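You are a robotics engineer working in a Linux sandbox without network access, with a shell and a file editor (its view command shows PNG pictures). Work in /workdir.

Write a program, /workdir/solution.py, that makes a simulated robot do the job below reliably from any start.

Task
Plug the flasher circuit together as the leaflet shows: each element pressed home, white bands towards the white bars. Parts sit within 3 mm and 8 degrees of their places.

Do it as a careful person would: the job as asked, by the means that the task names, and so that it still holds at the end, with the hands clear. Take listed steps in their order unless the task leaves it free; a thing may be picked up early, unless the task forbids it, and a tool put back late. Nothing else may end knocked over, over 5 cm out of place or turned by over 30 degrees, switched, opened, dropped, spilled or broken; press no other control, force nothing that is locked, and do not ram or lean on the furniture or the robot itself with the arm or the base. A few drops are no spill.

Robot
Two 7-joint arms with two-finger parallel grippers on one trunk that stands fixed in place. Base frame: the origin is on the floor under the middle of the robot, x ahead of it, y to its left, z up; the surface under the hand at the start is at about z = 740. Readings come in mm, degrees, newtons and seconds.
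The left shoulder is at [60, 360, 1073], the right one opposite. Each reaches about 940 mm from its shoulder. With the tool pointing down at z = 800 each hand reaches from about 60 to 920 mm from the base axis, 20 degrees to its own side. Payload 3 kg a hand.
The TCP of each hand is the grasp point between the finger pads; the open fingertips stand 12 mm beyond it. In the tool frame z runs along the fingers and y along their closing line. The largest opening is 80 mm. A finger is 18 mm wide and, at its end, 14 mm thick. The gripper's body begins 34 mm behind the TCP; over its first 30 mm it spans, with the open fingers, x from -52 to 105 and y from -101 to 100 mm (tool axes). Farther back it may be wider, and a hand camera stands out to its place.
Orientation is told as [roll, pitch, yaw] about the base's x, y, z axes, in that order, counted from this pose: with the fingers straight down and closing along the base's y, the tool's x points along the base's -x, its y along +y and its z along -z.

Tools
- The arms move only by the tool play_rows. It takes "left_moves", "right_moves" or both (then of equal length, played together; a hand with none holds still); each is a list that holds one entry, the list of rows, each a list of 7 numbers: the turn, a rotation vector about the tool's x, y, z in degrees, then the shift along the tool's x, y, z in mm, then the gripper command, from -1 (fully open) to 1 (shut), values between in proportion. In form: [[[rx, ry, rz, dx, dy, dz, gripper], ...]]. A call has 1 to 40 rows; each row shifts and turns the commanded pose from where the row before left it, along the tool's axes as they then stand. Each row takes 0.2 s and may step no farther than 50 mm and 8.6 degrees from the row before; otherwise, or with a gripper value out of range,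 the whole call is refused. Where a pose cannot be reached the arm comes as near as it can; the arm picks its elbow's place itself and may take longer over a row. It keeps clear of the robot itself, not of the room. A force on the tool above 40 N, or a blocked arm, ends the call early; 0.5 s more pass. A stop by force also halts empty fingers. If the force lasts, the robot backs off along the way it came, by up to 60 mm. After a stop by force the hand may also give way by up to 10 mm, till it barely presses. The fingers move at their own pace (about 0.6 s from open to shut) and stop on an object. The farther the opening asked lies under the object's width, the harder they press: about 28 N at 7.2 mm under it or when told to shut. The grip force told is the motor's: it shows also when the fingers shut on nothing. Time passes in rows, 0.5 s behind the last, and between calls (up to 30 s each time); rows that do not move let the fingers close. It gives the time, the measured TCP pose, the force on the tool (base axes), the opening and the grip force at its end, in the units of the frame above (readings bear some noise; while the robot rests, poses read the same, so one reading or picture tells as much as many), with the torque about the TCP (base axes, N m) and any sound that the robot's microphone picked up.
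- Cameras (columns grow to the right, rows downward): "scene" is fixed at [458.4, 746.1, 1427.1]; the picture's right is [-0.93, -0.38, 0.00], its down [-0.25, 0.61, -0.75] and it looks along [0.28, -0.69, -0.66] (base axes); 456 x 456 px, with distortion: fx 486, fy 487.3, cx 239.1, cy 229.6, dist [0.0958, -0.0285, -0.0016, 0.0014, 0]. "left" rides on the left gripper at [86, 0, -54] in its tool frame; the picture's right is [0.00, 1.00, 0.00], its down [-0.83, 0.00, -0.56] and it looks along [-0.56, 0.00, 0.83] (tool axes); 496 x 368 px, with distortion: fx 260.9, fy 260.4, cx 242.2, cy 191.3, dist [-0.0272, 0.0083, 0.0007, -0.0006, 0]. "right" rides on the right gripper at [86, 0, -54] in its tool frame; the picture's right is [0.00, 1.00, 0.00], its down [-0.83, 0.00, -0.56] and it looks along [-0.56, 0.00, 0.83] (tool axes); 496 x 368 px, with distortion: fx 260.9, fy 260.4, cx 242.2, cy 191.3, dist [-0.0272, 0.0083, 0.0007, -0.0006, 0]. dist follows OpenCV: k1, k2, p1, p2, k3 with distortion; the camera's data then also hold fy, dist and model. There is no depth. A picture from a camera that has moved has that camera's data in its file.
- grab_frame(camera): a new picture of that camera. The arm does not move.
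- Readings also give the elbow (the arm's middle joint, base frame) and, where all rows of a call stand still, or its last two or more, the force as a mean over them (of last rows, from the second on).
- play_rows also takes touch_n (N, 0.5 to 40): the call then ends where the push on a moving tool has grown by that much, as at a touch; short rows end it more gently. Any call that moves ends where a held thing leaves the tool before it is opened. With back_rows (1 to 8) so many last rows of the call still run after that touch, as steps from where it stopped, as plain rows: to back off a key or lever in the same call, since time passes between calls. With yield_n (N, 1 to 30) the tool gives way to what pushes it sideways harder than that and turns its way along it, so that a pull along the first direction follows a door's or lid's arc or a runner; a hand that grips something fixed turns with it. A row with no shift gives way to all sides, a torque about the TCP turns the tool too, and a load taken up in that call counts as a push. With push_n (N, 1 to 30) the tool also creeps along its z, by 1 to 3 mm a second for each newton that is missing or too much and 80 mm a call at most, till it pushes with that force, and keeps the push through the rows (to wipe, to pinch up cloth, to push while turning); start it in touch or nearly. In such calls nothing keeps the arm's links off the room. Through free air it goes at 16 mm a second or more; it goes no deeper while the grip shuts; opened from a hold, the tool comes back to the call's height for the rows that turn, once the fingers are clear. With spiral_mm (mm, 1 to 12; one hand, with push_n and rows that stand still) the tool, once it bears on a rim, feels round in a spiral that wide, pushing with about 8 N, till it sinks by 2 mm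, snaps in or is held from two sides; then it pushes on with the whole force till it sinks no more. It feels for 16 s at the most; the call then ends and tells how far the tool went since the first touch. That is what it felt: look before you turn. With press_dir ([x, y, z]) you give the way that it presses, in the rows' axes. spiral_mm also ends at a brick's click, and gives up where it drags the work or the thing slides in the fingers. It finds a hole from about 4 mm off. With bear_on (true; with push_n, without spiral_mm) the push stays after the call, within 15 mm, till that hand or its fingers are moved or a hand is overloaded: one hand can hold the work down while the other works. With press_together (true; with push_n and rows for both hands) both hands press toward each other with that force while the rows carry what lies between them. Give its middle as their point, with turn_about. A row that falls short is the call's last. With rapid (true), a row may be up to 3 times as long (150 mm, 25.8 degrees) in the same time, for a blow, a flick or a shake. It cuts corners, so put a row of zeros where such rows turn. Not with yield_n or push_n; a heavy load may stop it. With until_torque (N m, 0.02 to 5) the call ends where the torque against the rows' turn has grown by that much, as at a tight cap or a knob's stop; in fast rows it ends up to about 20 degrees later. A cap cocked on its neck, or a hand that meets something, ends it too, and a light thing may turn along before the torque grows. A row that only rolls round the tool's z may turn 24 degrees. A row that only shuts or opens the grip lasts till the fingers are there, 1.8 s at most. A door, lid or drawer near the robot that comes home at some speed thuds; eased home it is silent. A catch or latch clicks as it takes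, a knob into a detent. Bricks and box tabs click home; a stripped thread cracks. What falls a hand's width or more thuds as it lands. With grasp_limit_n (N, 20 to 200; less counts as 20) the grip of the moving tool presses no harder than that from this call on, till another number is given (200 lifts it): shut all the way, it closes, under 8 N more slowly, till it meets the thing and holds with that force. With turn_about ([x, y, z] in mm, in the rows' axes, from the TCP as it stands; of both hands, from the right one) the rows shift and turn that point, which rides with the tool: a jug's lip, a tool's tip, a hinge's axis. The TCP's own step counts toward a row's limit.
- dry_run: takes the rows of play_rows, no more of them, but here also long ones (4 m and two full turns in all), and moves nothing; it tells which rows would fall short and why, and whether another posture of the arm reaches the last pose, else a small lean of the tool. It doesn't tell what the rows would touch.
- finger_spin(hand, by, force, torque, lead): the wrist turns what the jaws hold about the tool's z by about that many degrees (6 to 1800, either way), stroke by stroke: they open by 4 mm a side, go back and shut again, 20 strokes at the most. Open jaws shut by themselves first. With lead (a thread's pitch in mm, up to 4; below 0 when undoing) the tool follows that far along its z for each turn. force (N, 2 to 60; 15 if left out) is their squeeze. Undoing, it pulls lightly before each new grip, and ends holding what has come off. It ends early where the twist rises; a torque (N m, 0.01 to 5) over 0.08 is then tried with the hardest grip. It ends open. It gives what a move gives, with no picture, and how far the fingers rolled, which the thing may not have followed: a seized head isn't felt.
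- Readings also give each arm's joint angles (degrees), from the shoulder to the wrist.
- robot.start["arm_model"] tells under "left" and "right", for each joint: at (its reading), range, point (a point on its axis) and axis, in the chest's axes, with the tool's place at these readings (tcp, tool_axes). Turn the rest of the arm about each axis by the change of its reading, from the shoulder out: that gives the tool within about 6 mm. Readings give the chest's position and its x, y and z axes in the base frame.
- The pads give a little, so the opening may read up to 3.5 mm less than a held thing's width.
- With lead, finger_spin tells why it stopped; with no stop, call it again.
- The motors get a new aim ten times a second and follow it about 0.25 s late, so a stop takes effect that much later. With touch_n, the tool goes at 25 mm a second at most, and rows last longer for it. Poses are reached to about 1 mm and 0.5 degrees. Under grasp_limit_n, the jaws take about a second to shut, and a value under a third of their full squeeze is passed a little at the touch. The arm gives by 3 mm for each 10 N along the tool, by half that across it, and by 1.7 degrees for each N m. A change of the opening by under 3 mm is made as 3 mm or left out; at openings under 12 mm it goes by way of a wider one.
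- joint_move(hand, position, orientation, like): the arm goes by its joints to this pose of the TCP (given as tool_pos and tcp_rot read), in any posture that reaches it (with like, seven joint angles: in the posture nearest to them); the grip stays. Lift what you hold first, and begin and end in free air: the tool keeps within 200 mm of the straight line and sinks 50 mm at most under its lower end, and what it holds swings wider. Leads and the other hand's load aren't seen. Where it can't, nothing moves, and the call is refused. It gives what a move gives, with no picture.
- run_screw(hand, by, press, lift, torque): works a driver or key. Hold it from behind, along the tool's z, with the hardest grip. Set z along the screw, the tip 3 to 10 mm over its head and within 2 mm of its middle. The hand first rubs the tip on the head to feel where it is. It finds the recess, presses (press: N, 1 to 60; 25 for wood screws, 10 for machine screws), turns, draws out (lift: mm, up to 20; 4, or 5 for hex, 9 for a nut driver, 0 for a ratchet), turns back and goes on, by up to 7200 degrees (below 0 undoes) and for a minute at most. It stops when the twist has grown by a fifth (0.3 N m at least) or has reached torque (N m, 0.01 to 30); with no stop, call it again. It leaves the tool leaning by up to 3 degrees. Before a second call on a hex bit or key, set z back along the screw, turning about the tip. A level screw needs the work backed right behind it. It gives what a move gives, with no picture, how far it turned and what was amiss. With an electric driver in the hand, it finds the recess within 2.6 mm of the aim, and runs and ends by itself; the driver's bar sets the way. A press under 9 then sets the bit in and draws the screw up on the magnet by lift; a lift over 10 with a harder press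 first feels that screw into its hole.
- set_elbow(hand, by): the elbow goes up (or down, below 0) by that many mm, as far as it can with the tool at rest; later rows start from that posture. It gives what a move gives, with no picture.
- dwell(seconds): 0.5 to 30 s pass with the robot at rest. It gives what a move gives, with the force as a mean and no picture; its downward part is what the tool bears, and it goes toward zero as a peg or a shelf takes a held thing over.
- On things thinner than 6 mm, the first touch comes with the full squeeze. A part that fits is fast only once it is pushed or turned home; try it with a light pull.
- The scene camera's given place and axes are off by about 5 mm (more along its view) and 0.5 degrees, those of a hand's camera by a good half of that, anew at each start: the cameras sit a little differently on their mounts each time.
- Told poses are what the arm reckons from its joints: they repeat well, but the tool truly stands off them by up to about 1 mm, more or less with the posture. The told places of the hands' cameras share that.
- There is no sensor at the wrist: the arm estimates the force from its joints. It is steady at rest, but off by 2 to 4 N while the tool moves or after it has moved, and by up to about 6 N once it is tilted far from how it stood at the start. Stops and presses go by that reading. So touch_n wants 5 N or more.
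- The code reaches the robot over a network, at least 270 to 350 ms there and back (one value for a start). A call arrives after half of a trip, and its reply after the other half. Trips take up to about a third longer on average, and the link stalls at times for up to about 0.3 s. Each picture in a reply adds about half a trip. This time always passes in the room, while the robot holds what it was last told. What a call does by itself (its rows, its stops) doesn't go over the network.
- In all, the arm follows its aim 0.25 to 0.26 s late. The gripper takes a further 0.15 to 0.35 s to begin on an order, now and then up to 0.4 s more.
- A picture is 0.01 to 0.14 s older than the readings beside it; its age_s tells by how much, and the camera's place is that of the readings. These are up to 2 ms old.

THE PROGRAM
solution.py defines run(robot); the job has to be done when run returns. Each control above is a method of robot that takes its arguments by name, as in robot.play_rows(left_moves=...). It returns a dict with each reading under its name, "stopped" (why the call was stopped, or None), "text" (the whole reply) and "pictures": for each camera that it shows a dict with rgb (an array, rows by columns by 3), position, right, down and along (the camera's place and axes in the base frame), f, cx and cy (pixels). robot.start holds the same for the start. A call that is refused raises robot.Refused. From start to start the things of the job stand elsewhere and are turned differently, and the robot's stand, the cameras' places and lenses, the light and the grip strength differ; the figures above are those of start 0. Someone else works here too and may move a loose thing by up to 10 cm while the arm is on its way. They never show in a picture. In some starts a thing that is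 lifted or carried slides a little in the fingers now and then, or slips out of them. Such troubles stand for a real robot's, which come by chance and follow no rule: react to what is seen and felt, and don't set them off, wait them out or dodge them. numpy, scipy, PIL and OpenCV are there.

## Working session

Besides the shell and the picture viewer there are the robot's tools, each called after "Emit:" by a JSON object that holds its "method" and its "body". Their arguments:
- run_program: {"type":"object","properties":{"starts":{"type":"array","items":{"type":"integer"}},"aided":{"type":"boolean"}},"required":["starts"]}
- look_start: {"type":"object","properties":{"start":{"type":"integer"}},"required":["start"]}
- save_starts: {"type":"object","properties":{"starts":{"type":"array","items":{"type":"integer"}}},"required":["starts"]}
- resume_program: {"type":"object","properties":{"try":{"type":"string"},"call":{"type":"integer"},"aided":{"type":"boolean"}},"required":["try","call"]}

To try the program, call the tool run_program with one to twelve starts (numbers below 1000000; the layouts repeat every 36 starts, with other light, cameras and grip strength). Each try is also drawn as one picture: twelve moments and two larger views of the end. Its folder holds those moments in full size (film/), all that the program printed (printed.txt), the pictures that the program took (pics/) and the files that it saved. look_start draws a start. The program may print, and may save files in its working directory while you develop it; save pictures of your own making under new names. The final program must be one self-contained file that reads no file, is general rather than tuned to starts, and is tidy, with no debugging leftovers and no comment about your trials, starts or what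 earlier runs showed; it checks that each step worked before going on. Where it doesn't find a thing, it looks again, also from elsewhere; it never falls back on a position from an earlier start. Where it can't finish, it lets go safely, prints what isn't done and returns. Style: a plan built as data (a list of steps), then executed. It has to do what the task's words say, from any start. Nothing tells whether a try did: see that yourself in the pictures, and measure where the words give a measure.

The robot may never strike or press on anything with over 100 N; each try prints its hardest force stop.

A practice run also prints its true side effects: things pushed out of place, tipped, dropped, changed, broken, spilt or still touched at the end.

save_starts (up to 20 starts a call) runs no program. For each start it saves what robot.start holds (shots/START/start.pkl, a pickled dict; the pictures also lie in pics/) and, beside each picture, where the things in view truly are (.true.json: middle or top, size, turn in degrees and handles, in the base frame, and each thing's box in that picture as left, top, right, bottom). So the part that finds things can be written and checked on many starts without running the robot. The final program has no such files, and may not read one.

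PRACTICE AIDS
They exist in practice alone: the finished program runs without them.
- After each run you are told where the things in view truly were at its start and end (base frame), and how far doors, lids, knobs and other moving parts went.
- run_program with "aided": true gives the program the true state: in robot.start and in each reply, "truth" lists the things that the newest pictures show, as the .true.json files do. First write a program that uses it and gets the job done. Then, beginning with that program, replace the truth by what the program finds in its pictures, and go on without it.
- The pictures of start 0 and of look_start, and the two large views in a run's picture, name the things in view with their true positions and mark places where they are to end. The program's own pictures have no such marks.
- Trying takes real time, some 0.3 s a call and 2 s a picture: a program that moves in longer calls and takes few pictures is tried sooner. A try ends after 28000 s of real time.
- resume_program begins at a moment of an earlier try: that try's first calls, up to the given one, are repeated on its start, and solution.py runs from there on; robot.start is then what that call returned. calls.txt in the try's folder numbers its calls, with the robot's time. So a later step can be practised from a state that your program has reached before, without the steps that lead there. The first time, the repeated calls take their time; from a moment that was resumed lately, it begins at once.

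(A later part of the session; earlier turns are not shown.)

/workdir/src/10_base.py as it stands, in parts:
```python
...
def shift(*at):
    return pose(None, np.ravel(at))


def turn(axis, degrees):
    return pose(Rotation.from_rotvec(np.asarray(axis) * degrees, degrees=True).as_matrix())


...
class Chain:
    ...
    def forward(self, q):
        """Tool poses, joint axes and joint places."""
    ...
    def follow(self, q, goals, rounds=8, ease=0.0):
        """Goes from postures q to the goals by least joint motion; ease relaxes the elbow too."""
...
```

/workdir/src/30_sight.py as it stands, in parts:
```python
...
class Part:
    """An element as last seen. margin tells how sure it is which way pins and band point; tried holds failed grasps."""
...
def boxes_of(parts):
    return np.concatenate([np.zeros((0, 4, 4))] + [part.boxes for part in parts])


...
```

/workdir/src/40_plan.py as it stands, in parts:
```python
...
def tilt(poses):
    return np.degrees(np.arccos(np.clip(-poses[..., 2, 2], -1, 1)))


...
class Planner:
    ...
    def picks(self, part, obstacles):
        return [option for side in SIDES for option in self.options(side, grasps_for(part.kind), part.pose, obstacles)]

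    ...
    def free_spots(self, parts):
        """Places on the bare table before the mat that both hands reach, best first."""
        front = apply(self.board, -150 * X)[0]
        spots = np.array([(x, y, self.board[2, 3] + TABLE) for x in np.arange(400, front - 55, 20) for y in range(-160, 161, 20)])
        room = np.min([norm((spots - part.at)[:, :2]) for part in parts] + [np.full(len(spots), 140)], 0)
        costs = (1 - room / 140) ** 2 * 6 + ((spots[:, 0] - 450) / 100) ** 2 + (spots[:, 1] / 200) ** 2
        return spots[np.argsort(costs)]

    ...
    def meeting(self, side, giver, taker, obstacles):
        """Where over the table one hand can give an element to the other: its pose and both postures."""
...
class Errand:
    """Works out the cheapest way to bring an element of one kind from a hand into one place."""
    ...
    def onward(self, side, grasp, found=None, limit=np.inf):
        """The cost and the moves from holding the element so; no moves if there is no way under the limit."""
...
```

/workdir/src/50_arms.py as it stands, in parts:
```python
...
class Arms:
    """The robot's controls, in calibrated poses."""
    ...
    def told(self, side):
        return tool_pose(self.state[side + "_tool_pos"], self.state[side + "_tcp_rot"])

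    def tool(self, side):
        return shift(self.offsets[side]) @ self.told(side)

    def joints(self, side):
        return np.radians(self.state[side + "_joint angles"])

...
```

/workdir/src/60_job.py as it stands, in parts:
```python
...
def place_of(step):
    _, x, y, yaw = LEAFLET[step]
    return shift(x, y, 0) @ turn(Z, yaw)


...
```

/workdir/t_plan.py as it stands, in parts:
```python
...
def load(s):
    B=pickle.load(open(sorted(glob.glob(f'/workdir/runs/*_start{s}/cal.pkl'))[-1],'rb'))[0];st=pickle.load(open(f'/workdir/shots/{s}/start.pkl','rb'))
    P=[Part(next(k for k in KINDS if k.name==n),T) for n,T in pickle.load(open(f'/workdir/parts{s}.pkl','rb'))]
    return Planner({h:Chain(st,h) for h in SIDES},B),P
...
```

Emit:
{"method": "run_program", "body": {"starts": [0,1,2,3,15,31]}}

```text
start 0: the program ran to its end; ended at 262 s after 72 calls; force stops 0; side effects: none; picture: runs/015_start0/film.png
truly, at the start (base frame, mm): supply block middle [854.0, 390.0, 760.0], turned -45.0 degrees; fuse element middle [837.0, -61.0, 755.0], turned -11.0 degrees; key element middle [533.0, 59.0, 752.0], turned 9.0 degrees; diode element middle [738.0, -227.0, 755.0], turned -3.0 degrees; small resistor element middle [578.0, 382.0, 755.0], turned -71.0 degrees; small resistor element middle [744.0, -125.0, 765.0], turned -90.0 degrees; large resistor element middle [834.0, 177.0, 755.0], turned 30.0 degrees; large resistor element middle [647.0, -246.0, 755.0], turned -32.0 degrees; green lamp element middle [676.0, 275.0, 768.0], turned -90.0 degrees; capacitor element middle [729.0, 385.0, 755.0], turned 73.0 degrees; capacitor element middle [818.0, -125.0, 767.0], turned 0.0 degrees; transistor element middle [790.0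, -169.0, 755.0], turned 148.0 degrees; transistor element middle [837.0, 232.0, 755.0], turned -110.0 degrees; link plug middle [858.0, 112.0, 752.0], turned -49.0 degrees; link plug middle [595.0, -93.0, 752.0], turned 173.0 degrees; orange club t-shirt middle [700.0, -420.0, 779.0], its own corners (two of the hem, then the upper outer ends) [[724.0, -461.0, 745.0], [687.0, -422.0, 745.0], [727.0, -310.0, 745.0], [732.0, -389.0, 745.0]], the middle of its top edge [719.0, -398.0, 811.0], 16% lying open
truly, at the end (base frame, mm): supply block middle [854.0, 390.0, 760.0], turned -45.0 degrees; fuse element middle [837.0, -61.0, 755.0], turned -11.0 degrees; key element middle [533.0, 59.0, 752.0], turned 9.0 degrees; diode element middle [738.0, -227.0, 755.0], turned -3.0 degrees; small resistor element middle [578.0, 382.0, 755.0], turned -71.0 degrees; small resistor element middle [744.0, -125.0, 765.0], turned -90.0 degrees; large resistor element middle [834.0, 177.0, 755.0], turned 30.0 degrees; large resistor element middle [647.0, -246.0, 755.0], turned -32.0 degrees; red lamp element middle [499.0, -176.0, 749.0], turned 92.0 degrees; green lamp element middle [676.0, 275.0, 768.0], turned -90.0 degrees; capacitor element middle [729.0, 385.0, 755.0], turned 73.0 degrees; capacitor element middle [818.0, -125.0, 767.0], turned 0.0 degrees; transistor element middle [790.0, -169.0, 755.0], turned 148.0 degrees; transistor element middle [837.0, 232.0, 755.0], turned -110.0 degrees; link plug middle [858.0, 112.0, 752.0], turned -49.0 degrees; link plug middle [595.0, -93.0, 752.0], turned 173.0 degrees
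27] [  25   21    4  132  107   47 -162] [-1  0  1  0  0  0  0]
take left joint 3.4s err 0.3 0.2 [-12 -24   0 158   0  46 -12] [ 21  11   1 140  98  51 -68] [-2  0  2  0  0 -1  0]
park right joint 4.6s err 0.2 0.3 [  21   13    2  139  101   50 -160] [-13 -24   0 158   0  46 -13] [-1  0  1  0  1  0  0]
plug left joint 3.4s err 0.3 0.1 [ 19  11   2 140  98  51 -69] [14 43  0 87  0 50 14] [0 0 0 0 0 0 0]
park left joint 3.1s err 0.3 0.2 [14 43  0 88  0 50 14] [-12 -24   0 158   0  46 -13] [ 1  0 -1  0  0  0  0]
fuse (0, 240, 1) (1, 0, 1)
pick right joint 4.9s err 0.4 0.3 [-14 -24   1 158   1  46 -13] [102  32 -50 149  11  -8  49] [ 0  0  1  0  3  0 -2]
give right not passable
take left joint 5.3s err 0.5 0.1 [-12 -24  -1 158   0  46 -13] [  21   13    4  129   60   49 -188] [-3  0  3  0 -1 -1  0]
park right joint 4.0s err 0.3 0.2 [   8   31    5  126   87   79 -137] [-13 -24   0 158   0  46 -13] [0 0 0 0 0 0 0]
plug left joint 5.8s err 0.4 0.3 [  18   13    7  129   60   48 -187] [14 43  0 87  0 50 14] [ 1  0 -1  0  1  0 -1]
park left joint 3.2s err 0.9 0.2 [15 43 -1 87  1 50 13] [-12 -24   0 158   0  46 -13] [ 0  0 -1  0  0  0  0]
transistor (0, 240, 1) (1, 0, 1)
pick right joint 5.4s err 0.3 0.2 [-13 -24   0 158   0  46 -13] [  32   28    2  118   18   61 -158] [-3  0  3  0 -2  0  1]
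give right not passable
take left joint 5.2s err 0.6 0.3 [-12 -24  -1 158   0  46 -12] [  21   13    4  129   60   49 -188] [-3  0  3  0 -1  0  1]
park right joint 4.1s err 0.6 0.2 [   7   31    6  126   87   79 -138] [-13 -24   0 158   0  46 -13] [0 0 0 0 0 0 0]
plug left joint 6.0s err 0.2 0.2 [  18   13    6  129   60   49 -187] [ 24  32   0 107   0  42  24] [ 1  0 -1  0  0  0  0]
park left joint 2.8s err 0.5 0.2 [ 25  32  -1 107   0  41  24] [-12 -24   0 158   0  46 -13] [ 0  0 -1  0  0  0  0]
capacitor (0, 240, 1) (1, 0, 1)
pick left joint 5.2s err 1.0 0.3 [-12 -24  -1 158   0  46 -12] [ 99  34 -49 138 -17   2  77] [ 1  0  0  0  3  0 -2]
give left not passable
take right joint 3.4s err 0.5 0.3 [-13 -24   0 158   0  46 -12] [ 21  11   1 140  98  51 -68] [-2  0  2  0  0  0  0]
park left joint 4.6s err 0.5 0.2 [  22   13    1  139  101   50 -160] [-12 -24   0 158   0  46 -13] [0 0 0 0 0 0 0]
plug right joint 3.6s err 0.7 0.3 [ 19  11   2 140  98  51 -68] [ 35  51   0  73   0  56 -55] [-1  0  1  0 -1  0  0]
park right joint 3.5s err 0.6 0.2 [ 34  51   1  73  -1  56 -55] [-13 -24   0 158   0  46 -13] [ 1  0 -1  0 -1  0  1]
261.8 238.0981822013855

start 1: the program ran to its end; ended at 72 s after 20 calls; force stops 1, the hardest at 40 N; side effects: none; picture: runs/015_start1/film.png
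truly, at the start (base frame, mm): supply block middle [861.0, 216.0, 760.0], turned -41.0 degrees; fuse element middle [727.0, -192.0, 755.0], turned -107.0 degrees; key element middle [584.0, 149.0, 752.0], turned -170.0 degrees; diode element middle [800.0, -374.0, 752.0], turned -155.0 degrees; small resistor element middle [587.0, 12.0, 753.0], turned -158.0 degrees; small resistor element middle [794.0, -225.0, 765.0], turned -90.0 degrees; large resistor element middle [792.0, 142.0, 755.0], turned 121.0 degrees; large resistor element middle [727.0, -260.0, 755.0], turned -54.0 degrees; red lamp element middle [617.0, -180.0, 755.0], turned 91.0 degrees; green lamp element middle [726.0, 175.0, 768.0], turned -90.0 degrees; capacitor element middle [729.0, 222.0, 755.0], turned 95.0 degrees; capacitor element middle [882.0, 40.0, 755.0], turned 85.0 degrees; transistor element middle [826.0, -310.0, 767.0], turned 177.0 degrees; transistor element middle [893.0, 120.0, 755.0], turned -144.0 degrees; link plug middle [727.0, 285.0, 752.0], turned 120.0 degrees; link plug middle [593.0, 99.0, 750.0], turned 40.0 degrees
truly, at the end (base frame, mm): supply block middle [861.0, 216.0, 760.0], turned -41.0 degrees; fuse element middle [727.0, -192.0, 755.0], turned -107.0 degrees; key element middle [584.0, 149.0, 752.0], turned -170.0 degrees; diode element middle [800.0, -374.0, 752.0], turned -155.0 degrees; small resistor element middle [587.0, 12.0, 753.0], turned -158.0 degrees; small resistor element middle [794.0, -225.0, 765.0], turned -90.0 degrees; large resistor element middle [792.0, 142.0, 755.0], turned 121.0 degrees; large resistor element middle [727.0, -260.0, 755.0], turned -54.0 degrees; green lamp element middle [726.0, 175.0, 768.0], turned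 -90.0 degrees; capacitor element middle [729.0, 222.0, 755.0], turned 95.0 degrees; capacitor element middle [882.0, 40.0, 755.0], turned 85.0 degrees; transistor element middle [826.0, -310.0, 767.0], turned 177.0 degrees; transistor element middle [893.0, 120.0, 755.0], turned -144.0 degrees; link plug middle [727.0, 285.0, 752.0], turned 120.0 degrees; link plug middle [593.0, 99.0, 750.0], turned 40.0 degrees; flasher plug board middle [750.0, -25.0, 758.0], turned -90.0 degrees
12 3.3s err 1.0 0.4 [ 36  46 -19  85  17  53 -79] [-13 -24   0 158   0  46 -13] [ 33  -5 -35   0 -22   2  16]
yellow resistor (0, 240, 1) (1, 15, -1)
pick left rows12 5.1s err 0.9 0.4 [-34 -25  22 158  13  46 -22] [102  34 -51 144  -2  -3  62] [-33 -12  24  -8 -74  14  56]
give left rows18 4.6s err 1.3 0.5 [ 69  22 -27 136 -75  11 118] [  33   19    4  130   89   26 -159] [ -63   24   54    9 -107  -29   76]
take right rows28 6.6s err 2.6 0.1 [ 20 -29 -35 157 -21  48   4] [ 12  23   0 139 104  75  90] [ 23   2 -23   0   4   8   2]
park left not passable
TROUBLE no clear way for the left arm
fuse (0, 240, 1) (1, 0, -1)
    stopped in row 1 (right hand): the force on the tool passed its limit at 40 N (the readings are from after the stop) (hand on the other arm); the commanded pose is now the measured one time_s: 61.2
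left_tool_pos: [493.3, 50.3, 921.4]
left_tcp_rot: [27.1, -32.4, -121.7]
left_wrist_force: [-2.7, -2.6, 2.8]
left_ft_torque: [0.33, -0.14, 0.31]
left_finger_gap: 79.9
left_grasp_force: 0.0
left_joint angles: [-49.0, 39.0, 72.7, 146.6, -19.4, -0.1, -81.9]
left_elbow: [261.8, 473.0, 1302.8
pick right rows43 13.3s err 22.5 30.5 [ 35  24 -22 139 108  82  92] [  35   31    2  112   19   63 -155] [-64  38  64  -2 -50   8  59]
give right not passable
TROUBLE no clear way for the right arm
capacitor (0, 240, 1) (1, 0, 1)
pick left not passable
TROUBLE no clear way for the left arm
fuse (0, 135, 1) (1, 0, -1)
pick right not passable
TROUBLE no clear way for the right arm
orange resistor (0, 240, 1) (1, 0, 1)
pick left not passable
TROUBLE no clear way for the left arm
link (0, 255, 1) (1, 0, 1)
pick left not passable
  the left arm refused a move: it found no way there; nothing moved
TROUBLE no clear way for the left arm
capacitor (0, 240, 1) (1, 0, 1)
    None time_s: 69.8
left_tool_pos: [489.0, 40.8, 915.7]
left_tcp_rot: [20.0, -28.2, -129.0]
left_wrist_force: [7.0, 5.6, 33.9]
left_ft_torque: [-0.94, -1.22, 0.93]
left_finger_gap: 80.2
left_grasp_force: 0.3
left_joint angles: [-47.7, 40.4, 74.0, 140.7, -22.3, 15.9, -85.3]
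left_elbow: [268.0, 471.1, 1298.9
pick left rows11 2.6s err 107.4 63.1 [-61  38  87 147 -19   8 -78] [  35   31    2  112   19   63 -155] [-83  10  72  28 -41 -47  69]
give left not passable
  the left arm refused a move: it found no way there; nothing moved
TROUBLE no clear way for the left arm
link (0, 240, 1) (1, 30, 1)
pick left not passable
TROUBLE no clear way for the left arm
71.8 70.33087038993835

start 2: the program ran to its end; ended at 250 s after 72 calls; force stops 0; side effects: none; picture: runs/015_start2/film.png
truly, at the start (base frame, mm): supply block middle [669.0, 272.0, 763.0], turned -179.0 degrees; fuse element middle [608.0, -233.0, 766.0], turned 141.0 degrees; key element middle [511.0, 189.0, 755.0], turned -111.0 degrees; diode element middle [791.0, -293.0, 765.0], turned 35.0 degrees; small resistor element middle [498.0, 285.0, 755.0], turned -177.0 degrees; small resistor element middle [686.0, -191.0, 755.0], turned 53.0 degrees; large resistor element middle [694.0, 175.0, 765.0], turned -90.0 degrees; large resistor element middle [763.0, -354.0, 755.0], turned -82.0 degrees; red lamp element middle [457.0, -87.0, 749.0], turned -162.0 degrees; green lamp element middle [595.0, 170.0, 768.0], turned 50.0 degrees; capacitor element middle [728.0, 290.0, 755.0], turned 173.0 degrees; capacitor element middle [768.0, -225.0, 767.0], turned 0.0 degrees; transistor element middle [617.0, -343.0, 755.0], turned -76.0 degrees; transistor element middle [793.0, 1.0, 755.0], turned -27.0 degrees; link plug middle [696.0, 224.0, 752.0], turned 0.0 degrees; link plug middle [359.0, -293.0, 746.0], turned 90.0 degrees
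truly, at the end (base frame, mm): supply block middle [669.0, 272.0, 763.0], turned -179.0 degrees; fuse element middle [608.0, -233.0, 766.0], turned 141.0 degrees; key element middle [511.0, 189.0, 755.0], turned -111.0 degrees; diode element middle [791.0, -293.0, 765.0], turned 35.0 degrees; small resistor element middle [498.0, 285.0, 755.0], turned -177.0 degrees; small resistor element middle [686.0, -191.0, 755.0], turned 53.0 degrees; large resistor element middle [694.0, 175.0, 765.0], turned -90.0 degrees; large resistor element middle [763.0, -354.0, 755.0], turned -82.0 degrees; red lamp element middle [457.0, -87.0, 749.0], turned -162.0 degrees; green lamp element middle [595.0, 170.0, 768.0], turned 50.0 degrees; capacitor element middle [728.0, 290.0, 755.0], turned 173.0 degrees; capacitor element middle [768.0, -225.0, 767.0], turned 0.0 degrees; transistor element middle [617.0, -343.0, 755.0], turned -76.0 degrees; transistor element middle [793.0, 1.0, 755.0], turned -27.0 degrees; link plug middle [696.0, 224.0, 752.0], turned 0.0 degrees; link plug middle [359.0, -293.0, 746.0], turned 90.0 degrees
t 4.1s err 1.0 0.1 [36 40  2 97  5 88  7] [ 25  19   4 142 128  60 -28] [-2  0  2  0  0  0  0]
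take right joint 3.8s err 0.0 0.1 [-12 -24   0 158   0  46 -12] [  20   10    0  152  120   63 -116] [-2  0  2  0  0  0  0]
park left joint 3.9s err 0.4 0.2 [ 19  12   3 150 122  62 -27] [-12 -24   0 158   0  46 -13] [ 0  0 -1  0  0  0  0]
plug right joint 3.9s err 0.4 0.2 [  18   10    2  152  120   63 -117] [ 30  34   0 103   0  43 -60] [ 1  0 -1  0  1  0  0]
park right joint 2.8s err 0.3 0.2 [ 30  34  -1 103   1  43 -60] [-13 -24   0 158   0  46 -13] [ 1  0 -1  0 -1  0  0]
yellow resistor (0, 120, -1) (1, 0, 1)
pick left joint 5.1s err 0.2 0.2 [-12 -24   0 158   0  46 -12] [101  32 -50 149  11  -8  49] [ 0  0  1  0  4  0 -3]
give left not passable
take right joint 3.9s err 0.2 0.2 [-11 -24  -1 158  -1  46 -12] [ 22   7   2 147 102  51 109] [-1  0  1  0  0  0  0]
park left joint 4.6s err 0.2 0.3 [  24    9    1  145  105   50 -162] [-12 -24   0 158   0  46 -13] [0 0 0 0 0 0 0]
plug right joint 3.4s err 0.6 0.2 [ 21   6   3 147 102  50 109] [19 37  0 98  0 45 19] [0 0 0 0 0 0 0]
park right joint 2.8s err 0.4 0.2 [19 37  0 98  0 45 19] [-13 -24   0 158   0  46 -13] [ 1  0 -1  0 -1  0  0]
red lamp (0, 240, 1) (1, 0, 1)
pick right joint 5.2s err 0.3 0.3 [-12 -24  -1 158  -1  46 -12] [ 99  34 -49 138 -17   2  76] [ 0  0  0  0  2  0 -2]
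give right joint 6.4s err 0.5 0.4 [100  34 -48 138 -14   2  74] [  37   15    3  135   96   25 -146] [-1  0  1  0  0  0  1]
take left joint 3.6s err 0.2 0.1 [-13 -24   0 158   0  46 -13] [ 14  20  -1 145 106  76  95] [-1  0  1  0  0  0  0]
park right joint 4.0s err 0.7 0.3 [  34    5    2  143   86   27 -138] [-13 -24   0 158   0  46 -13] [0 0 0 0 0 0 0]
plug left not passable
park left joint 3.1s err 0.2 0.1 [31 40  0 93  0 48 31] [-12 -24   0 158   0  46 -13] [0 0 0 0 0 0 0]
orange resistor (0, 120, -1) (1, 0, 1)
pick right joint 4.9s err 0.3 0.3 [-13 -24   0 158   0  46 -13] [ 99  34 -49 138 -17   2  76] [ 0  0  0  0  3  0 -2]
give right not passable
take left joint 3.4s err 0.7 0.2 [-12 -24   0 158   0  46 -12] [ 24   7   0 147 102  51 -71] [0 0 0 0 0 0 0]
park right joint 4.5s err 0.3 0.2 [  24    9    2  145  105   50 -163] [-13 -24   0 158   0  46 -13] [0 0 0 0 0 0 0]
plug left joint 3.6s err 0.5 0.2 [ 24   7   0 147 102  51 -71] [35 59  0 57  0 63 35] [0 0 0 0 0 0 0]
park left joint 3.9s err 0.5 0.2 [35 60  0 57  0 63 35] [-12 -24   0 158   0  46 -13] [ 1  0 -1  0 -1  0  0]
249.3 227.770525932312

start 3: the program ran to its end; ended at 237 s after 68 calls; force stops 0; side effects: none; picture: runs/015_start3/film.png
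truly, at the start (base frame, mm): supply block middle [804.0, 355.0, 762.0], turned -23.0 degrees; fuse element middle [626.0, -175.0, 766.0], turned 90.0 degrees; key element middle [511.0, 159.0, 755.0], turned 29.0 degrees; diode element middle [615.0, -294.0, 755.0], turned 155.0 degrees; small resistor element middle [454.0, 113.0, 749.0], turned -75.0 degrees; small resistor element middle [694.0, -175.0, 765.0], turned -90.0 degrees; large resistor element middle [792.0, 141.0, 755.0], turned 169.0 degrees; large resistor element middle [603.0, -217.0, 755.0], turned 173.0 degrees; red lamp element middle [488.0, -294.0, 753.0], turned -180.0 degrees; green lamp element middle [626.0, 225.0, 768.0], turned -90.0 degrees; capacitor element middle [690.0, 262.0, 755.0], turned 77.0 degrees; capacitor element middle [773.0, -139.0, 755.0], turned -179.0 degrees; transistor element middle [711.0, -277.0, 755.0], turned -78.0 degrees; transistor element middle [758.0, 196.0, 755.0], turned -179.0 degrees; link plug middle [788.0, 267.0, 752.0], turned 174.0 degrees; link plug middle [519.0, -150.0, 752.0], turned -168.0 degrees
truly, at the end (base frame, mm): supply block middle [804.0, 355.0, 762.0], turned -23.0 degrees; fuse element middle [626.0, -175.0, 766.0], turned 90.0 degrees; key element middle [511.0, 159.0, 755.0], turned 29.0 degrees; diode element middle [615.0, -294.0, 755.0], turned 155.0 degrees; small resistor element middle [454.0, 113.0, 749.0], turned -75.0 degrees; small resistor element middle [694.0, -175.0, 765.0], turned -90.0 degrees; large resistor element middle [792.0, 141.0, 755.0], turned 169.0 degrees; large resistor element middle [603.0, -217.0, 755.0], turned 173.0 degrees; red lamp element middle [488.0, -294.0, 753.0], turned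 -180.0 degrees; green lamp element middle [626.0, 225.0, 768.0], turned -90.0 degrees; capacitor element middle [690.0, 262.0, 755.0], turned 77.0 degrees; capacitor element middle [773.0, -139.0, 755.0], turned -179.0 degrees; transistor element middle [711.0, -277.0, 755.0], turned -78.0 degrees; transistor element middle [758.0, 196.0, 755.0], turned -179.0 degrees; link plug middle [788.0, 267.0, 752.0], turned 174.0 degrees; link plug middle [519.0, -150.0, 752.0], turned -168.0 degrees
  63 -27] [-13 -24   0 158   0  46 -13] [ 1  0 -1  0  0  0  0]
plug left joint 3.9s err 0.6 0.2 [ 20  10   1 152 120  63  64] [ 31  35   0 101   0  44 -59] [0 0 0 0 0 0 0]
park left joint 2.7s err 0.5 0.2 [ 31  35   0 100   0  44 -59] [-13 -24   0 158   0  46 -13] [ 2  0 -2  0 -1  0  1]
key (0, 240, 1) (1, 0, -1)
pick right joint 6.1s err 0.2 0.3 [-12 -24  -1 158   0  46 -13] [  87   32  -50  128 -119   -8 -204] [-1  0  1  0 -1  0  1]
give right joint 6.6s err 0.5 0.2 [  86   32  -49  128 -121   -8 -203] [  29   17    3  138  112   47 -166] [-3  0  3  0  0 -1  0]
take left joint 3.5s err 0.5 0.1 [-11 -24  -2 158  -1  46 -12] [ 24   6   0 147 102  51 -71] [ 1  0 -1  0  0  0  0]
park right joint 4.5s err 0.4 0.2 [  22    9    4  145  105   50 -163] [-13 -24   0 158   0  46 -13] [0 0 0 0 0 0 0]
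plug left joint 3.5s err 0.4 0.2 [ 25   6  -1 147 102  51 -71] [ 22  44   0  84   0  51 -68] [-1  0  1  0 -1  0  0]
park left joint 3.2s err 0.3 0.2 [ 21  44   1  84  -1  51 -68] [-13 -24   0 158   0  46 -13] [ 1  0 -1  0 -1  0  0]
red lamp (0, 225, -1) (1, 0, 1)
pick left joint 4.1s err 1.0 0.2 [-12 -24  -1 158   0  46 -12] [38 45  2 89 13 89 15] [-1  0  1  0 -1  0  0]
give left joint 3.5s err 0.3 0.2 [37 45  3 89 12 89 15] [ 25  19   4 139 112  57  11] [-1  0  1  0  0  0  0]
take right joint 3.4s err 0.3 0.1 [-12 -24   0 158   0  46 -13] [ 19  11   0 146 103  61 -77] [-2  0  2  0  0  0  0]
park left joint 3.6s err 0.6 0.4 [ 20  13   1 145 105  60  12] [-13 -24   0 158   0  46 -13] [ 1  0 -1  0  0  0  1]
plug right joint 3.7s err 0.8 0.1 [ 18  11   1 146 102  60 -77] [35 45  0 84  0 51 35] [0 0 0 0 0 0 0]
park right joint 3.2s err 0.3 0.2 [35 45  0 84  0 51 35] [-13 -24   0 158   0  46 -13] [ 1  0 -1  0  0  0  0]
diode (0, 135, 1) (1, 0, -1)
pick right joint 3.5s err 0.7 0.2 [-12 -24  -1 158   0  46 -12] [ 31  38   3 103  22  80  22] [-1  0  1  0  0  0  0]
give right joint 3.7s err 0.6 0.4 [ 30  38   4 102  21  80  22] [ 25  19   4 142 128  60 -28] [-2  0  2  0 -1  0  0]
take left joint 3.9s err 0.5 0.3 [-12 -24  -1 158   0  46 -12] [ 21  10  -1 152 120  64  64] [-1  0  1  0  0  0  0]
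park right joint 4.0s err 0.7 0.2 [ 19  12   4 150 122  62 -28] [-13 -24   0 158   0  46 -13] [0 0 0 0 0 0 0]
plug left joint 3.9s err 0.7 0.2 [ 20  10   0 152 119  63  64] [ 27  23   0 122   0  35 -63] [0 0 0 0 0 0 0]
park left joint 2.6s err 0.5 0.3 [ 27  23   0 122   0  35 -63] [-13 -24   0 158   0  46 -13] [ 1  0 -1  0  0  0  0]
236.8 215.60803866386414

start 15: the program ran to its end; ended at 78 s after 18 calls; force stops 2, the hardest at 48 N; side effects: none; picture: runs/015_start15/film.png
truly, at the start (base frame, mm): supply block middle [864.0, 256.0, 756.0], turned 26.0 degrees; fuse element middle [632.0, -239.0, 755.0], turned 73.0 degrees; key element middle [517.0, -38.0, 755.0], turned -107.0 degrees; diode element middle [758.0, -380.0, 755.0], turned -15.0 degrees; small resistor element middle [506.0, 216.0, 755.0], turned -173.0 degrees; small resistor element middle [782.0, -135.0, 755.0], turned 178.0 degrees; large resistor element middle [785.0, 44.0, 755.0], turned -163.0 degrees; large resistor element middle [662.0, -358.0, 765.0], turned 35.0 degrees; red lamp element middle [513.0, -251.0, 755.0], turned 124.0 degrees; green lamp element middle [634.0, 117.0, 768.0], turned -19.0 degrees; capacitor element middle [610.0, 233.0, 755.0], turned 132.0 degrees; capacitor element middle [794.0, -212.0, 755.0], turned 11.0 degrees; transistor element middle [823.0, -376.0, 755.0], turned 0.0 degrees; transistor element middle [745.0, 94.0, 755.0], turned -4.0 degrees; link plug middle [825.0, 163.0, 751.0], turned 2.0 degrees; link plug middle [451.0, 31.0, 746.0], turned 113.0 degrees
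truly, at the end (base frame, mm): supply block middle [864.0, 256.0, 756.0], turned 26.0 degrees; fuse element middle [632.0, -239.0, 755.0], turned 73.0 degrees; key element middle [517.0, -38.0, 755.0], turned -107.0 degrees; diode element middle [758.0, -380.0, 755.0], turned -15.0 degrees; small resistor element middle [506.0, 216.0, 755.0], turned -173.0 degrees; small resistor element middle [782.0, -135.0, 755.0], turned 178.0 degrees; large resistor element middle [785.0, 44.0, 755.0], turned -163.0 degrees; large resistor element middle [662.0, -358.0, 765.0], turned 35.0 degrees; red lamp element middle [513.0, -251.0, 755.0], turned 124.0 degrees; green lamp element middle [634.0, 117.0, 768.0], turned -19.0 degrees; capacitor element middle [610.0, 233.0, 755.0], turned 132.0 degrees; capacitor element middle [794.0, -212.0, 755.0], turned 11.0 degrees; transistor element middle [823.0, -376.0, 755.0], turned 0.0 degrees; transistor element middle [745.0, 94.0, 755.0], turned -4.0 degrees; link plug middle [825.0, 163.0, 751.0], turned 2.0 degrees; link plug middle [451.0, 31.0, 746.0], turned 113.0 degrees
7 -28 158 -17  47   0] [102  33 -47 135 -25   8  88] [-41 -10  39  -5 -43  15  29]
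give left rows22 5.4s err 0.6 0.2 [ 61  24  -7 129 -68  23 118] [  29   17    3  138  112   47 -166] [ -73   51   65    9 -115  -61   68]
take right rows25 5.8s err 0.2 0.3 [-30 -25  19 158  11  47 -21] [ 22   7   2 147 102  51 109] [-31   1  32   0  -1  -3  -1]
park left not passable
TROUBLE no clear way for the left arm
diode (0, 240, 1) (1, 0, 1)
pick left not passable
TROUBLE no clear way for the left arm
orange resistor (0, 120, -1) (1, 0, 1)
pick left not passable
TROUBLE no clear way for the left arm
yellow resistor (0, 225, -1) (1, 0, 1)
pick left not passable
TROUBLE no clear way for the left arm
transistor (0, 225, -1) (1, 0, 1)
    stopped in row 22 (right hand): the force on the tool passed its limit at 48 N (the readings are from after the stop) (hand on the other arm); the commanded pose is now the measured one time_s: 58.7
left_tool_pos: [435.7, 56.8, 892.3]
left_tcp_rot: [17.2, -58.6, -107.1]
left_wrist_force: [-2.0, 1.5, 4.0]
left_ft_torque: [0.37, 0.11, 0.09]
left_finger_gap: 80.2
left_grasp_force: 0.0
left_joint angles: [-57.9, 64.3, 72.9, 155.3, -5.1, -6.3, -95.5]
left_elbow: [283.1, 569.1, 1188.1]
r
pick right rows31 8.6s err 53.8 78.0 [-10   8  33 147 100  47 108] [ 48  30  -2 115 -15  77 -13] [-47  -2  37  10  30 -13  50]
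    stopped in row 4 (left hand): the force on the tool passed its limit at 40 N (the readings are from after the stop); the commanded pose is now the measured one time_s: 60.3
left_tool_pos: [435.4, 56.1, 892.2]
left_tcp_rot: [17.3, -58.5, -107.2]
left_wrist_force: [-0.9, -0.1, 5.5]
left_ft_torque: [0.61, -0.01, -0.22]
left_finger_gap: 80.2
left_grasp_force: 0.1
left_joint angles: [-58.2, 64.5, 72.8, 155.6, -5.3, -6.5, -95.6]
left_elbow: [283.0, 569.8, 1187.0
give right rows13 1.6s err 102.3 74.7 [  1  28  35 125  15  64  36] [ 25  19   4 142 128  60 -28] [ -29    9   35  -14 -101    1   58]
take left not passable
TROUBLE no clear way for the left arm
supply (0, 225, -1) (1, 0, 1)
pick left not passable
TROUBLE no clear way for the left arm
yellow resistor (0, 120, -1) (1, 0, 1)
pick left not passable
TROUBLE no clear way for the left arm
supply (0, 225, -1) (1, 0, 1)
pick right rows33 9.7s err 0.7 0.3 [ -4  29  39 128  27  61  30] [  52   12   -7  149 -116   32  -24] [-30   1  30   1   0   5  -3]
give right not passable
take left not passable
TROUBLE no clear way for the left arm
78.2 72.85451602935791

start 31: the program ran to its end; ended at 115 s after 33 calls; force stops 0; side effects: none; picture: runs/015_start31/film.png
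truly, at the start (base frame, mm): supply block middle [846.0, 306.0, 758.0], turned -143.0 degrees; fuse element middle [745.0, -132.0, 766.0], turned 127.0 degrees; key element middle [564.0, 297.0, 755.0], turned 3.0 degrees; diode element middle [795.0, -253.0, 755.0], turned -21.0 degrees; small resistor element middle [604.0, 384.0, 755.0], turned -81.0 degrees; small resistor element middle [844.0, 4.0, 755.0], turned -142.0 degrees; large resistor element middle [843.0, 213.0, 755.0], turned 149.0 degrees; large resistor element middle [729.0, -253.0, 755.0], turned -48.0 degrees; red lamp element middle [585.0, -235.0, 755.0], turned 31.0 degrees; green lamp element middle [711.0, 240.0, 755.0], turned -122.0 degrees; capacitor element middle [724.0, 383.0, 755.0], turned 18.0 degrees; capacitor element middle [805.0, -96.0, 755.0], turned -99.0 degrees; transistor element middle [835.0, -189.0, 767.0], turned 177.0 degrees; transistor element middle [788.0, 246.0, 755.0], turned -94.0 degrees; link plug middle [692.0, 319.0, 752.0], turned 170.0 degrees; link plug middle [577.0, -99.0, 752.0], turned -75.0 degrees
truly, at the end (base frame, mm): supply block middle [846.0, 306.0, 758.0], turned -143.0 degrees; fuse element middle [745.0, -132.0, 766.0], turned 127.0 degrees; key element middle [564.0, 297.0, 755.0], turned 3.0 degrees; diode element middle [795.0, -253.0, 755.0], turned -21.0 degrees; small resistor element middle [604.0, 384.0, 755.0], turned -81.0 degrees; small resistor element middle [844.0, 4.0, 755.0], turned -142.0 degrees; large resistor element middle [843.0, 213.0, 755.0], turned 149.0 degrees; large resistor element middle [729.0, -253.0, 755.0], turned -48.0 degrees; red lamp element middle [585.0, -235.0, 755.0], turned 31.0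 degrees; green lamp element middle [711.0, 240.0, 755.0], turned -122.0 degrees; capacitor element middle [724.0, 383.0, 755.0], turned 18.0 degrees; capacitor element middle [805.0, -96.0, 755.0], turned -99.0 degrees; transistor element middle [835.0, -189.0, 767.0], turned 177.0 degrees; transistor element middle [788.0, 246.0, 755.0], turned -94.0 degrees; link plug middle [692.0, 319.0, 752.0], turned 170.0 degrees; link plug middle [577.0, -99.0, 752.0], turned -75.0 degrees
3 [ 50  22  -9 133 -80  16 118] [  33   19    4  130   89   26 -142] [ -64   26   54    8 -112  -29   81]
take left rows24 5.7s err 0.6 0.2 [  5 -25 -18 158 -10  46  -5] [ 11  23   2 139 103  75  98] [ 6  0 -6  0  1  2  0]
park right not passable
TROUBLE no clear way for the right arm
green lamp (0, 135, 1) (1, 0, -1)
pick right not passable
TROUBLE the right arm was stopped on its way: stopped (right hand): the arm was blocked; the commanded pose is now the measured one
yellow resistor (0, 225, -1) (1, 0, -1)
pick right not passable
TROUBLE the right arm was stopped on its way: stopped (right hand): the arm was blocked; the commanded pose is now the measured one
orange resistor (0, 225, -1) (1, 0, -1)
pick right not passable
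TROUBLE the right arm was stopped on its way: stopped (right hand): the arm was blocked; the commanded pose is now the measured one
green lamp (0, 240, 1) (1, 0, -1)
pick right not passable
TROUBLE no clear way for the right arm
red lamp (0, 240, 1) (1, 0, -1)
pick right not passable
TROUBLE no clear way for the right arm
orange resistor (0, 120, -1) (1, 0, -1)
pick right rows7 4.0s err 0.8 0.3 [-64  41  94 142 -20  19 -57] [  25   22   16  133   65   21 -119] [-49  20  38   5 -90 -13  65]
give right not passable
take left rows1 1.0s err 0.9 0.3 [ 17  23  -5 139 105  77  99] [ 11  23   2 139 103  75  98] [ 6  0 -6  0  1  2  0]
park right rows14 3.7s err 0.3 0.3 [  30    9    3  137   82   29 -136] [-13 -24   0 158   0  46 -13] [ 2  0 -2  0 -1  0  1]
plug left not passable
park left rows25 5.9s err 1.1 0.3 [  22   52    3   71   -3   58 -155] [-13 -24   0 158   0  46 -13] [ 22  -2 -23   0 -13   1  10]
diode (0, 240, 1) (1, 0, -1)
pick right rows14 4.8s err 0.9 0.2 [-10 -24  -2 158  -1  46 -12] [  23   22   18  133   65   20 -118] [-2  0  2  0 -1 -1  0]
give right rows5 2.0s err 1.1 0.2 [  21   23   20  133   64   20 -118] [  25   21    4  132  107   47 -162] [-22   3  23  -1  -3  -7  -2]
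take left rows9 2.9s err 0.6 0.2 [  9 -26 -23 158 -13  47  -3] [ 21  11   1 140  98  51 -69] [ 23   1 -23   0   2   4   1]
park right rows16 4.1s err 0.3 0.2 [  -1   15   25  138   98   45 -160] [-13 -24   0 158   0  46 -13] [-16  -1  17   0  10   1  -8]
plug left rows14 3.7s err 0.8 0.1 [ 43  12 -22 141 100  55 -68] [ 21  26   0 116   0  38 -69] [ 33   5 -34  -1  26   4 -17]
park left rows13 3.4s err 1.1 0.3 [ 54  32 -34 115  26  41 -86] [-13 -24   0 158   0  46 -13] [ 39  -7 -41  -1 -26   4  20]
115.1 107.10903191566467
```

```bash
cd /workdir; for s in 0 2 3; do grep -h -B2 -A4 refused runs/015_start$s/printed.txt | cut -c1-330; done; grep -hc "not passable" runs/015_start[023]/printed.txt; grep -h "^give.*joint" runs/015_start[023]/printed.txt | cut -c1-150
```

```text
7
7
3
give right joint 4.0s err 0.3 0.4 [  34   22    4  128   12   43 -152] [  24   23    3  137  129   60 -145] [-2  0  2  0  0 -1 -1]
give right joint 2.1s err 0.6 0.3 [  26   18   11  138   66   26 -127] [  25   21    4  132  107   47 -162] [-1  0  1  0  0  0  0]
give right joint 6.5s err 0.3 0.3 [100  35 -49 138 -15   2  75] [  37   15    3  135   96   25 -146] [ 1  0 -1  0  0  0  1]
give right joint 3.0s err 0.3 0.2 [ 31  37   4 106  36  70  34] [ 24  20   4 139 112  57  11] [-2  0  2  0  0 -1  0]
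give left joint 4.1s err 1.0 0.1 [36 40  2 97  5 88  7] [ 25  19   4 142 128  60 -28] [-2  0  2  0  0  0  0]
give right joint 6.4s err 0.5 0.4 [100  34 -48 138 -14   2  74] [  37   15    3  135   96   25 -146] [-1  0  1  0  0  0  1]
give right joint 3.3s err 0.7 0.1 [ 30  38   4 102  21  80  22] [ 24  19   4 139 112  57  11] [-2  0  2  0  0 -1  0]
give right joint 3.3s err 0.5 0.0 [ 30  38   4 103  21  80  22] [ 24  19   4 139 112  57  11] [-2  0  2  0  0 -1  0]
give right joint 3.7s err 0.4 0.3 [ 30  38   4 103  21  80  22] [ 25  19   4 142 128  60 -28] [-1  0  1  0  0  0  0]
give right joint 6.6s err 0.5 0.2 [  86   32  -49  128 -121   -8 -203] [  29   17    3  138  112   47 -166] [-3  0  3  0  0 -1  0]
give left joint 3.5s err 0.3 0.2 [37 45  3 89 12 89 15] [ 25  19   4 139 112  57  11] [-1  0  1  0  0  0  0]
give right joint 3.7s err 0.6 0.4 [ 30  38   4 102  21  80  22] [ 25  19   4 142 128  60 -28] [-2  0  2  0 -1  0  0]
```

```bash
cd /workdir; awk '$2>150 && $2<172' runs/014_start31/calls.txt | tr '\n' ';'; echo; awk '$2>286 && $2<302' runs/014_start31/calls.txt | tr '\n' ';'; echo; awk '$2>497 && $2<516' runs/014_start31/calls.txt | tr '\n' ';'; echo;  awk '$2>852 && $2<884' runs/014_start31/calls.txt | tr '\n' ';'; echo;  awk '$2>1228 && $2<1244' runs/014_start31/calls.txt | tr '\n' ';'; echo; head -3 runs/014_start31/calls.txt; tail -n 22 runs/014_start15/printed.txt | cut -c1-170
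```

```text
74 152.0 s joint_move;75 152.4 s grab_frame;76 156.0 s play_rows;77 157.5 s play_rows;78 159.1 s play_rows;79 161.7 s joint_move;80 167.1 s joint_move;81 169.9 s play_rows;82 171.3 s play_rows;
137 288.3 s play_rows;138 289.7 s play_rows;139 291.4 s play_rows;140 294.1 s joint_move;141 299.6 s joint_move;
235 497.2 s play_rows;236 501.1 s joint_move;237 502.6 s joint_move;238 508.1 s joint_move;239 511.2 s joint_move;240 511.5 s grab_frame;241 513.4 s play_rows;242 514.5 s play_rows;
401 853.1 s play_rows;402 854.7 s play_rows;403 858.6 s joint_move;404 864.0 s joint_move;405 865.2 s joint_move;406 869.9 s joint_move;407 870.3 s grab_frame;408 870.8 s grab_frame;409 872.6 s play_rows;410 875.3 s play_rows;411 876.7 s play_rows;412 878.0 s play_rows;413 879.6 s play_rows;414 883.3 s joint_move;
570 1228.3 s play_rows;571 1230.0 s play_rows;572 1233.8 s joint_move;573 1238.6 s joint_move;574 1240.1 s play_rows;575 1243.8 s joint_move;
1 2.2 s joint_move
2 2.5 s grab_frame
3 4.4 s joint_move
capacitor at [ 144. -139.  -15.]: right (7,) ['pick', 'lay'] t=1136.7 w=5043
  before the pick: 1.31 0.72 [ 0.2  0.1  0.2 -0.5 -0.   0.1]
  lay 7.7 t=1154.2
  TROUBLE the capacitor is not in the fingers
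capacitor at [ 120. -140.  -14.]: right (0, 105, -1) ['pick', 'pass', 'plug'] t=1241.6 w=5498
  before the pick: 1.16 0.20 [-0.1  0.4  0.2 -0.3 -0.7  0.2]
  pass 2.7 t=1257.8
  in hand: 0.70 0.49 [ 0.8  0.4  0.5  0.7 -5.4 -0.3]
  plug 0.3 t=1286.2
  in hand: 0.77 -0.05 [ 1.6  0.1 -4.   0.1 -2.9 -0.2]
  plug: rings 6 [0.5 0.  0. ] from [-0.  -0.2 15.8] to [-0.1 -1.9 -1. ] snap 1302.1 stopped in row 3 (left hand): it sank and bears again, or is held from two sides; the 
  seated: 0.67 -0.92 [ 0.4  0.7 -0.2  1.6 -1.5 -0.8]
transistor at [ 175. -300.  -17.]: right (0, 105, -1) ['pick', 'pass', 'plug'] t=1304.9 w=5846
  before the pick: 0.92 0.07 [-1.3  0.   1.2 -0.5  6.4  2.7]
  pass 4.6 t=1322.8
  in hand: 0.20 -0.03 [ 1.5 -0.5 -0.4  0.1 -9.7 -0.5]
  plug 2.1 t=1342.3
  TROUBLE no clear way for the left arm
  TROUBLE no place to lay it down
  TROUBLE no place to lay it down
Not done: no place to lay it down
8 seated 6029.093488454819
```

```bash
cd /workdir; export OMP_NUM_THREADS=1; cat > exp3.py <<'E'
from t_plan import *
def mkarms(robot,s):
    st=pickle.load(open(f'/workdir/shots/{s}/start.pkl','rb'))
    class R: start=st
    arms=Arms(R);arms.robot=robot;arms.state=robot.start;arms.aims={h:arms.told(h) for h in SIDES}
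    _,arms.mounts,arms.offsets=pickle.load(open(sorted(glob.glob(f'/workdir/runs/*_start{s}/cal.pkl'))[-1],'rb'))
    for h in SIDES: arms.openings[h]=0. if arms.state[h+'_grasp_force']>10 else arms.gap(h)
    return arms
def run(robot):
    s=31;pl,P=load(s);arms=mkarms(robot,s);side='right';ch=arms.chains[side]
    print(list(robot.start),np.degrees(arms.joints(side)).round(),arms.told(side)[:3,3],arms.gap(side))
    spot=pl.free_spots(P)[0];kind=LINK;er=Errand(pl,kind,place_of(0),P)
    T=shift(spot+6*Z)@turn(Z,90)@turn(X,-90)
    o=next(o for o in pl.picks(Part(kind,T),boxes_of(P)) if o.side==side and o.grasp.family==(0,105,-1))
    c,m=er.onward(side,o.grasp);at,gq,tq=pl.meeting(side,o.grasp,m[0][1],boxes_of(P))
    G=at@o.grasp.pose;home=arms.tool(side),arms.joints(side)
    def jm(tag,goal,q,back=True):
        rpy=Rotation.from_matrix(goal[:3,:3]@DOWN).as_euler('xyz',degrees=True)
        try:
            arms.state=robot.joint_move(hand=side,position=goal[:3,3].tolist(),orientation=rpy.tolist(),**({} if q is None else dict(like=np.degrees(q).tolist())))
            arms.aims[side]=goal
            print(tag,'ok',np.degrees(arms.joints(side)).round(),arms.state['time_s'],arms.state['stopped'])
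            if back: jm('  back',*home,False)
            return True
        except robot.Refused as e: print(tag,'REFUSED',e);return False
    print(G[:3,3],tilt(G),np.degrees(gq).round())
    for k in range(2): jm('same',G,gq)
    for d in ((0,0,10),(0,0,40),(0,-40,0),(2,0,0),(0,0,-3)):
        H=shift(*d)@G;jm(str(d),H,ch.follow(gq[None],H[None])[0][0])
    for sh in (.5,.8,.95,1):
        q=home[1]+sh*(gq-home[1]);jm(f'share {sh}',ch.forward(q[None])[0][0],q,False)
    print(arms.state['text'][:200]);print('='*1200)
E
cat > solution.py <<'E'
import sys;sys.path.insert(0,'/workdir')
from exp3 import run
E
python -c "import exp3"
```

```text
(no output)
```

Emit:
{"method": "resume_program", "body": {"try": "014_start31", "call": 78}}

```text
start 31: the program ran to its end; ended at 171 s after 11 calls; force stops 0; side effects: fl link1 is still touched; picture: runs/016_start31/film.png
truly, at the start (base frame, mm): supply block middle [846.0, 306.0, 758.0], turned -143.0 degrees; fuse element middle [745.0, -132.0, 766.0], turned 127.0 degrees; key element middle [564.0, 297.0, 755.0], turned 3.0 degrees; diode element middle [795.0, -253.0, 755.0], turned -21.0 degrees; small resistor element middle [604.0, 384.0, 755.0], turned -81.0 degrees; small resistor element middle [844.0, 4.0, 755.0], turned -142.0 degrees; large resistor element middle [843.0, 213.0, 755.0], turned 149.0 degrees; large resistor element middle [729.0, -253.0, 755.0], turned -48.0 degrees; red lamp element middle [585.0, -235.0, 755.0], turned 31.0 degrees; green lamp element middle [711.0, 240.0, 755.0], turned -122.0 degrees; capacitor element middle [724.0, 383.0, 755.0], turned 18.0 degrees; capacitor element middle [805.0, -96.0, 755.0], turned -99.0 degrees; transistor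 element middle [835.0, -189.0, 767.0], turned 177.0 degrees; transistor element middle [788.0, 246.0, 755.0], turned -94.0 degrees; link plug middle [692.0, 319.0, 752.0], turned 170.0 degrees; link plug middle [577.0, -99.0, 752.0], turned -75.0 degrees
truly, at the end (base frame, mm): supply block middle [846.0, 306.0, 758.0], turned -143.0 degrees; fuse element middle [745.0, -132.0, 766.0], turned 127.0 degrees; key element middle [564.0, 297.0, 755.0], turned 3.0 degrees; small resistor element middle [604.0, 384.0, 755.0], turned -81.0 degrees; small resistor element middle [844.0, 4.0, 755.0], turned -142.0 degrees; large resistor element middle [843.0, 213.0, 755.0], turned 150.0 degrees; green lamp element middle [711.0, 240.0, 755.0], turned -121.0 degrees; capacitor element middle [724.0, 383.0, 755.0], turned 18.0 degrees; capacitor element middle [805.0, -96.0, 755.0], turned -99.0 degrees; transistor element middle [835.0, -189.0, 767.0], turned 177.0 degrees; transistor element middle [788.0, 246.0, 755.0], turned -94.0 degrees; link plug middle [499.0, -6.0, 855.0], turned -173.0 degrees; flasher plug board middle [700.0, 75.0, 758.0], turned -90.0 degrees; flasher work board middle [710.0, 75.0, 750.0], turned -90.0 degrees; folded club t-shirt middle [665.0, 537.0, 771.0], turned -89.0 degrees; folded club t-shirt middle [673.0, 542.0, 750.0], turned -91.0 degrees
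eft_grasp_force', 'left_joint angles', 'left_elbow', 'right_tool_pos', 'right_tcp_rot', 'right_wrist_force', 'right_ft_torque', 'right_finger_gap', 'right_grasp_force', 'right_joint angles', 'right_elbow', "right joints allow a turn about the tool's z of", 'chest position', 'chest axes', 'pictures', 'arm_model'] [ 57.  24. -15. 135. -21.  12.  65.] [458.    1.1 814.9] 30.2
[502.19  -9.88 862.76] 74.56131197765089 [  15.   31.    6.  124.   89.   70. -134.]
same REFUSED it found no way there; nothing moved
same REFUSED it found no way there; nothing moved
(0, 0, 10) REFUSED it found no way there; nothing moved
(0, 0, 40) REFUSED it found no way there; nothing moved
(0, -40, 0) REFUSED it found no way there; nothing moved
(2, 0, 0) REFUSED it found no way there; nothing moved
(0, 0, -3) REFUSED it found no way there; nothing moved
share 0.5 ok [ 34.  27.  -3. 130.  33.  40. -34.] 165.7 None
share 0.8 ok [ 22.  29.   3. 126.  66.  58. -94.] 168.2 None
share 0.95 ok [  16.   30.    6.  124.   83.   66. -124.] 169.9 None
share 1 ok [  13.   31.    8.  124.   88.   69. -134.] 171.2 None
time_s: 171.2
left_tool_pos: [420.4, 440.0, 980.3]
left_tcp_rot: [0.1, -0.1, -0.1]
left_wrist_force: [0.0, -0.9, -0.2]
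left_ft_torque: [0.16, 0.06, 0.05]
left_finger_gap: 45.1
left_grasp_force: 0.0
le
================================================================================================================================================================================================================================================================================================================================================================================================================================================================================================================================================================================================================================================================================================================================================================================================================================================================================================================================================================================================================================================================================================================================================================================================================================================
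```

```bash
cd /workdir; cat $(ls -d runs/016*)/printed.txt | cut -c1-250
```

```text
['stopped', 'text', 'time_s', 'left_tool_pos', 'left_tcp_rot', 'left_wrist_force', 'left_ft_torque', 'left_finger_gap', 'left_grasp_force', 'left_joint angles', 'left_elbow', 'right_tool_pos', 'right_tcp_rot', 'right_wrist_force', 'right_ft_torque', 
[502.19  -9.88 862.76] 74.56131197765089 [  15.   31.    6.  124.   89.   70. -134.]
same REFUSED it found no way there; nothing moved
same REFUSED it found no way there; nothing moved
(0, 0, 10) REFUSED it found no way there; nothing moved
(0, 0, 40) REFUSED it found no way there; nothing moved
(0, -40, 0) REFUSED it found no way there; nothing moved
(2, 0, 0) REFUSED it found no way there; nothing moved
(0, 0, -3) REFUSED it found no way there; nothing moved
share 0.5 ok [ 34.  27.  -3. 130.  33.  40. -34.] 165.7 None
share 0.8 ok [ 22.  29.   3. 126.  66.  58. -94.] 168.2 None
share 0.95 ok [  16.   30.    6.  124.   83.   66. -124.] 169.9 None
share 1 ok [  13.   31.    8.  124.   88.   69. -134.] 171.2 None
time_s: 171.2
left_tool_pos: [420.4, 440.0, 980.3]
left_tcp_rot: [0.1, -0.1, -0.1]
left_wrist_force: [0.0, -0.9, -0.2]
left_ft_torque: [0.16, 0.06, 0.05]
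left_finger_gap: 45.1
left_grasp_force: 0.0
le
==========================================================================================================================================================================================================================================================
```

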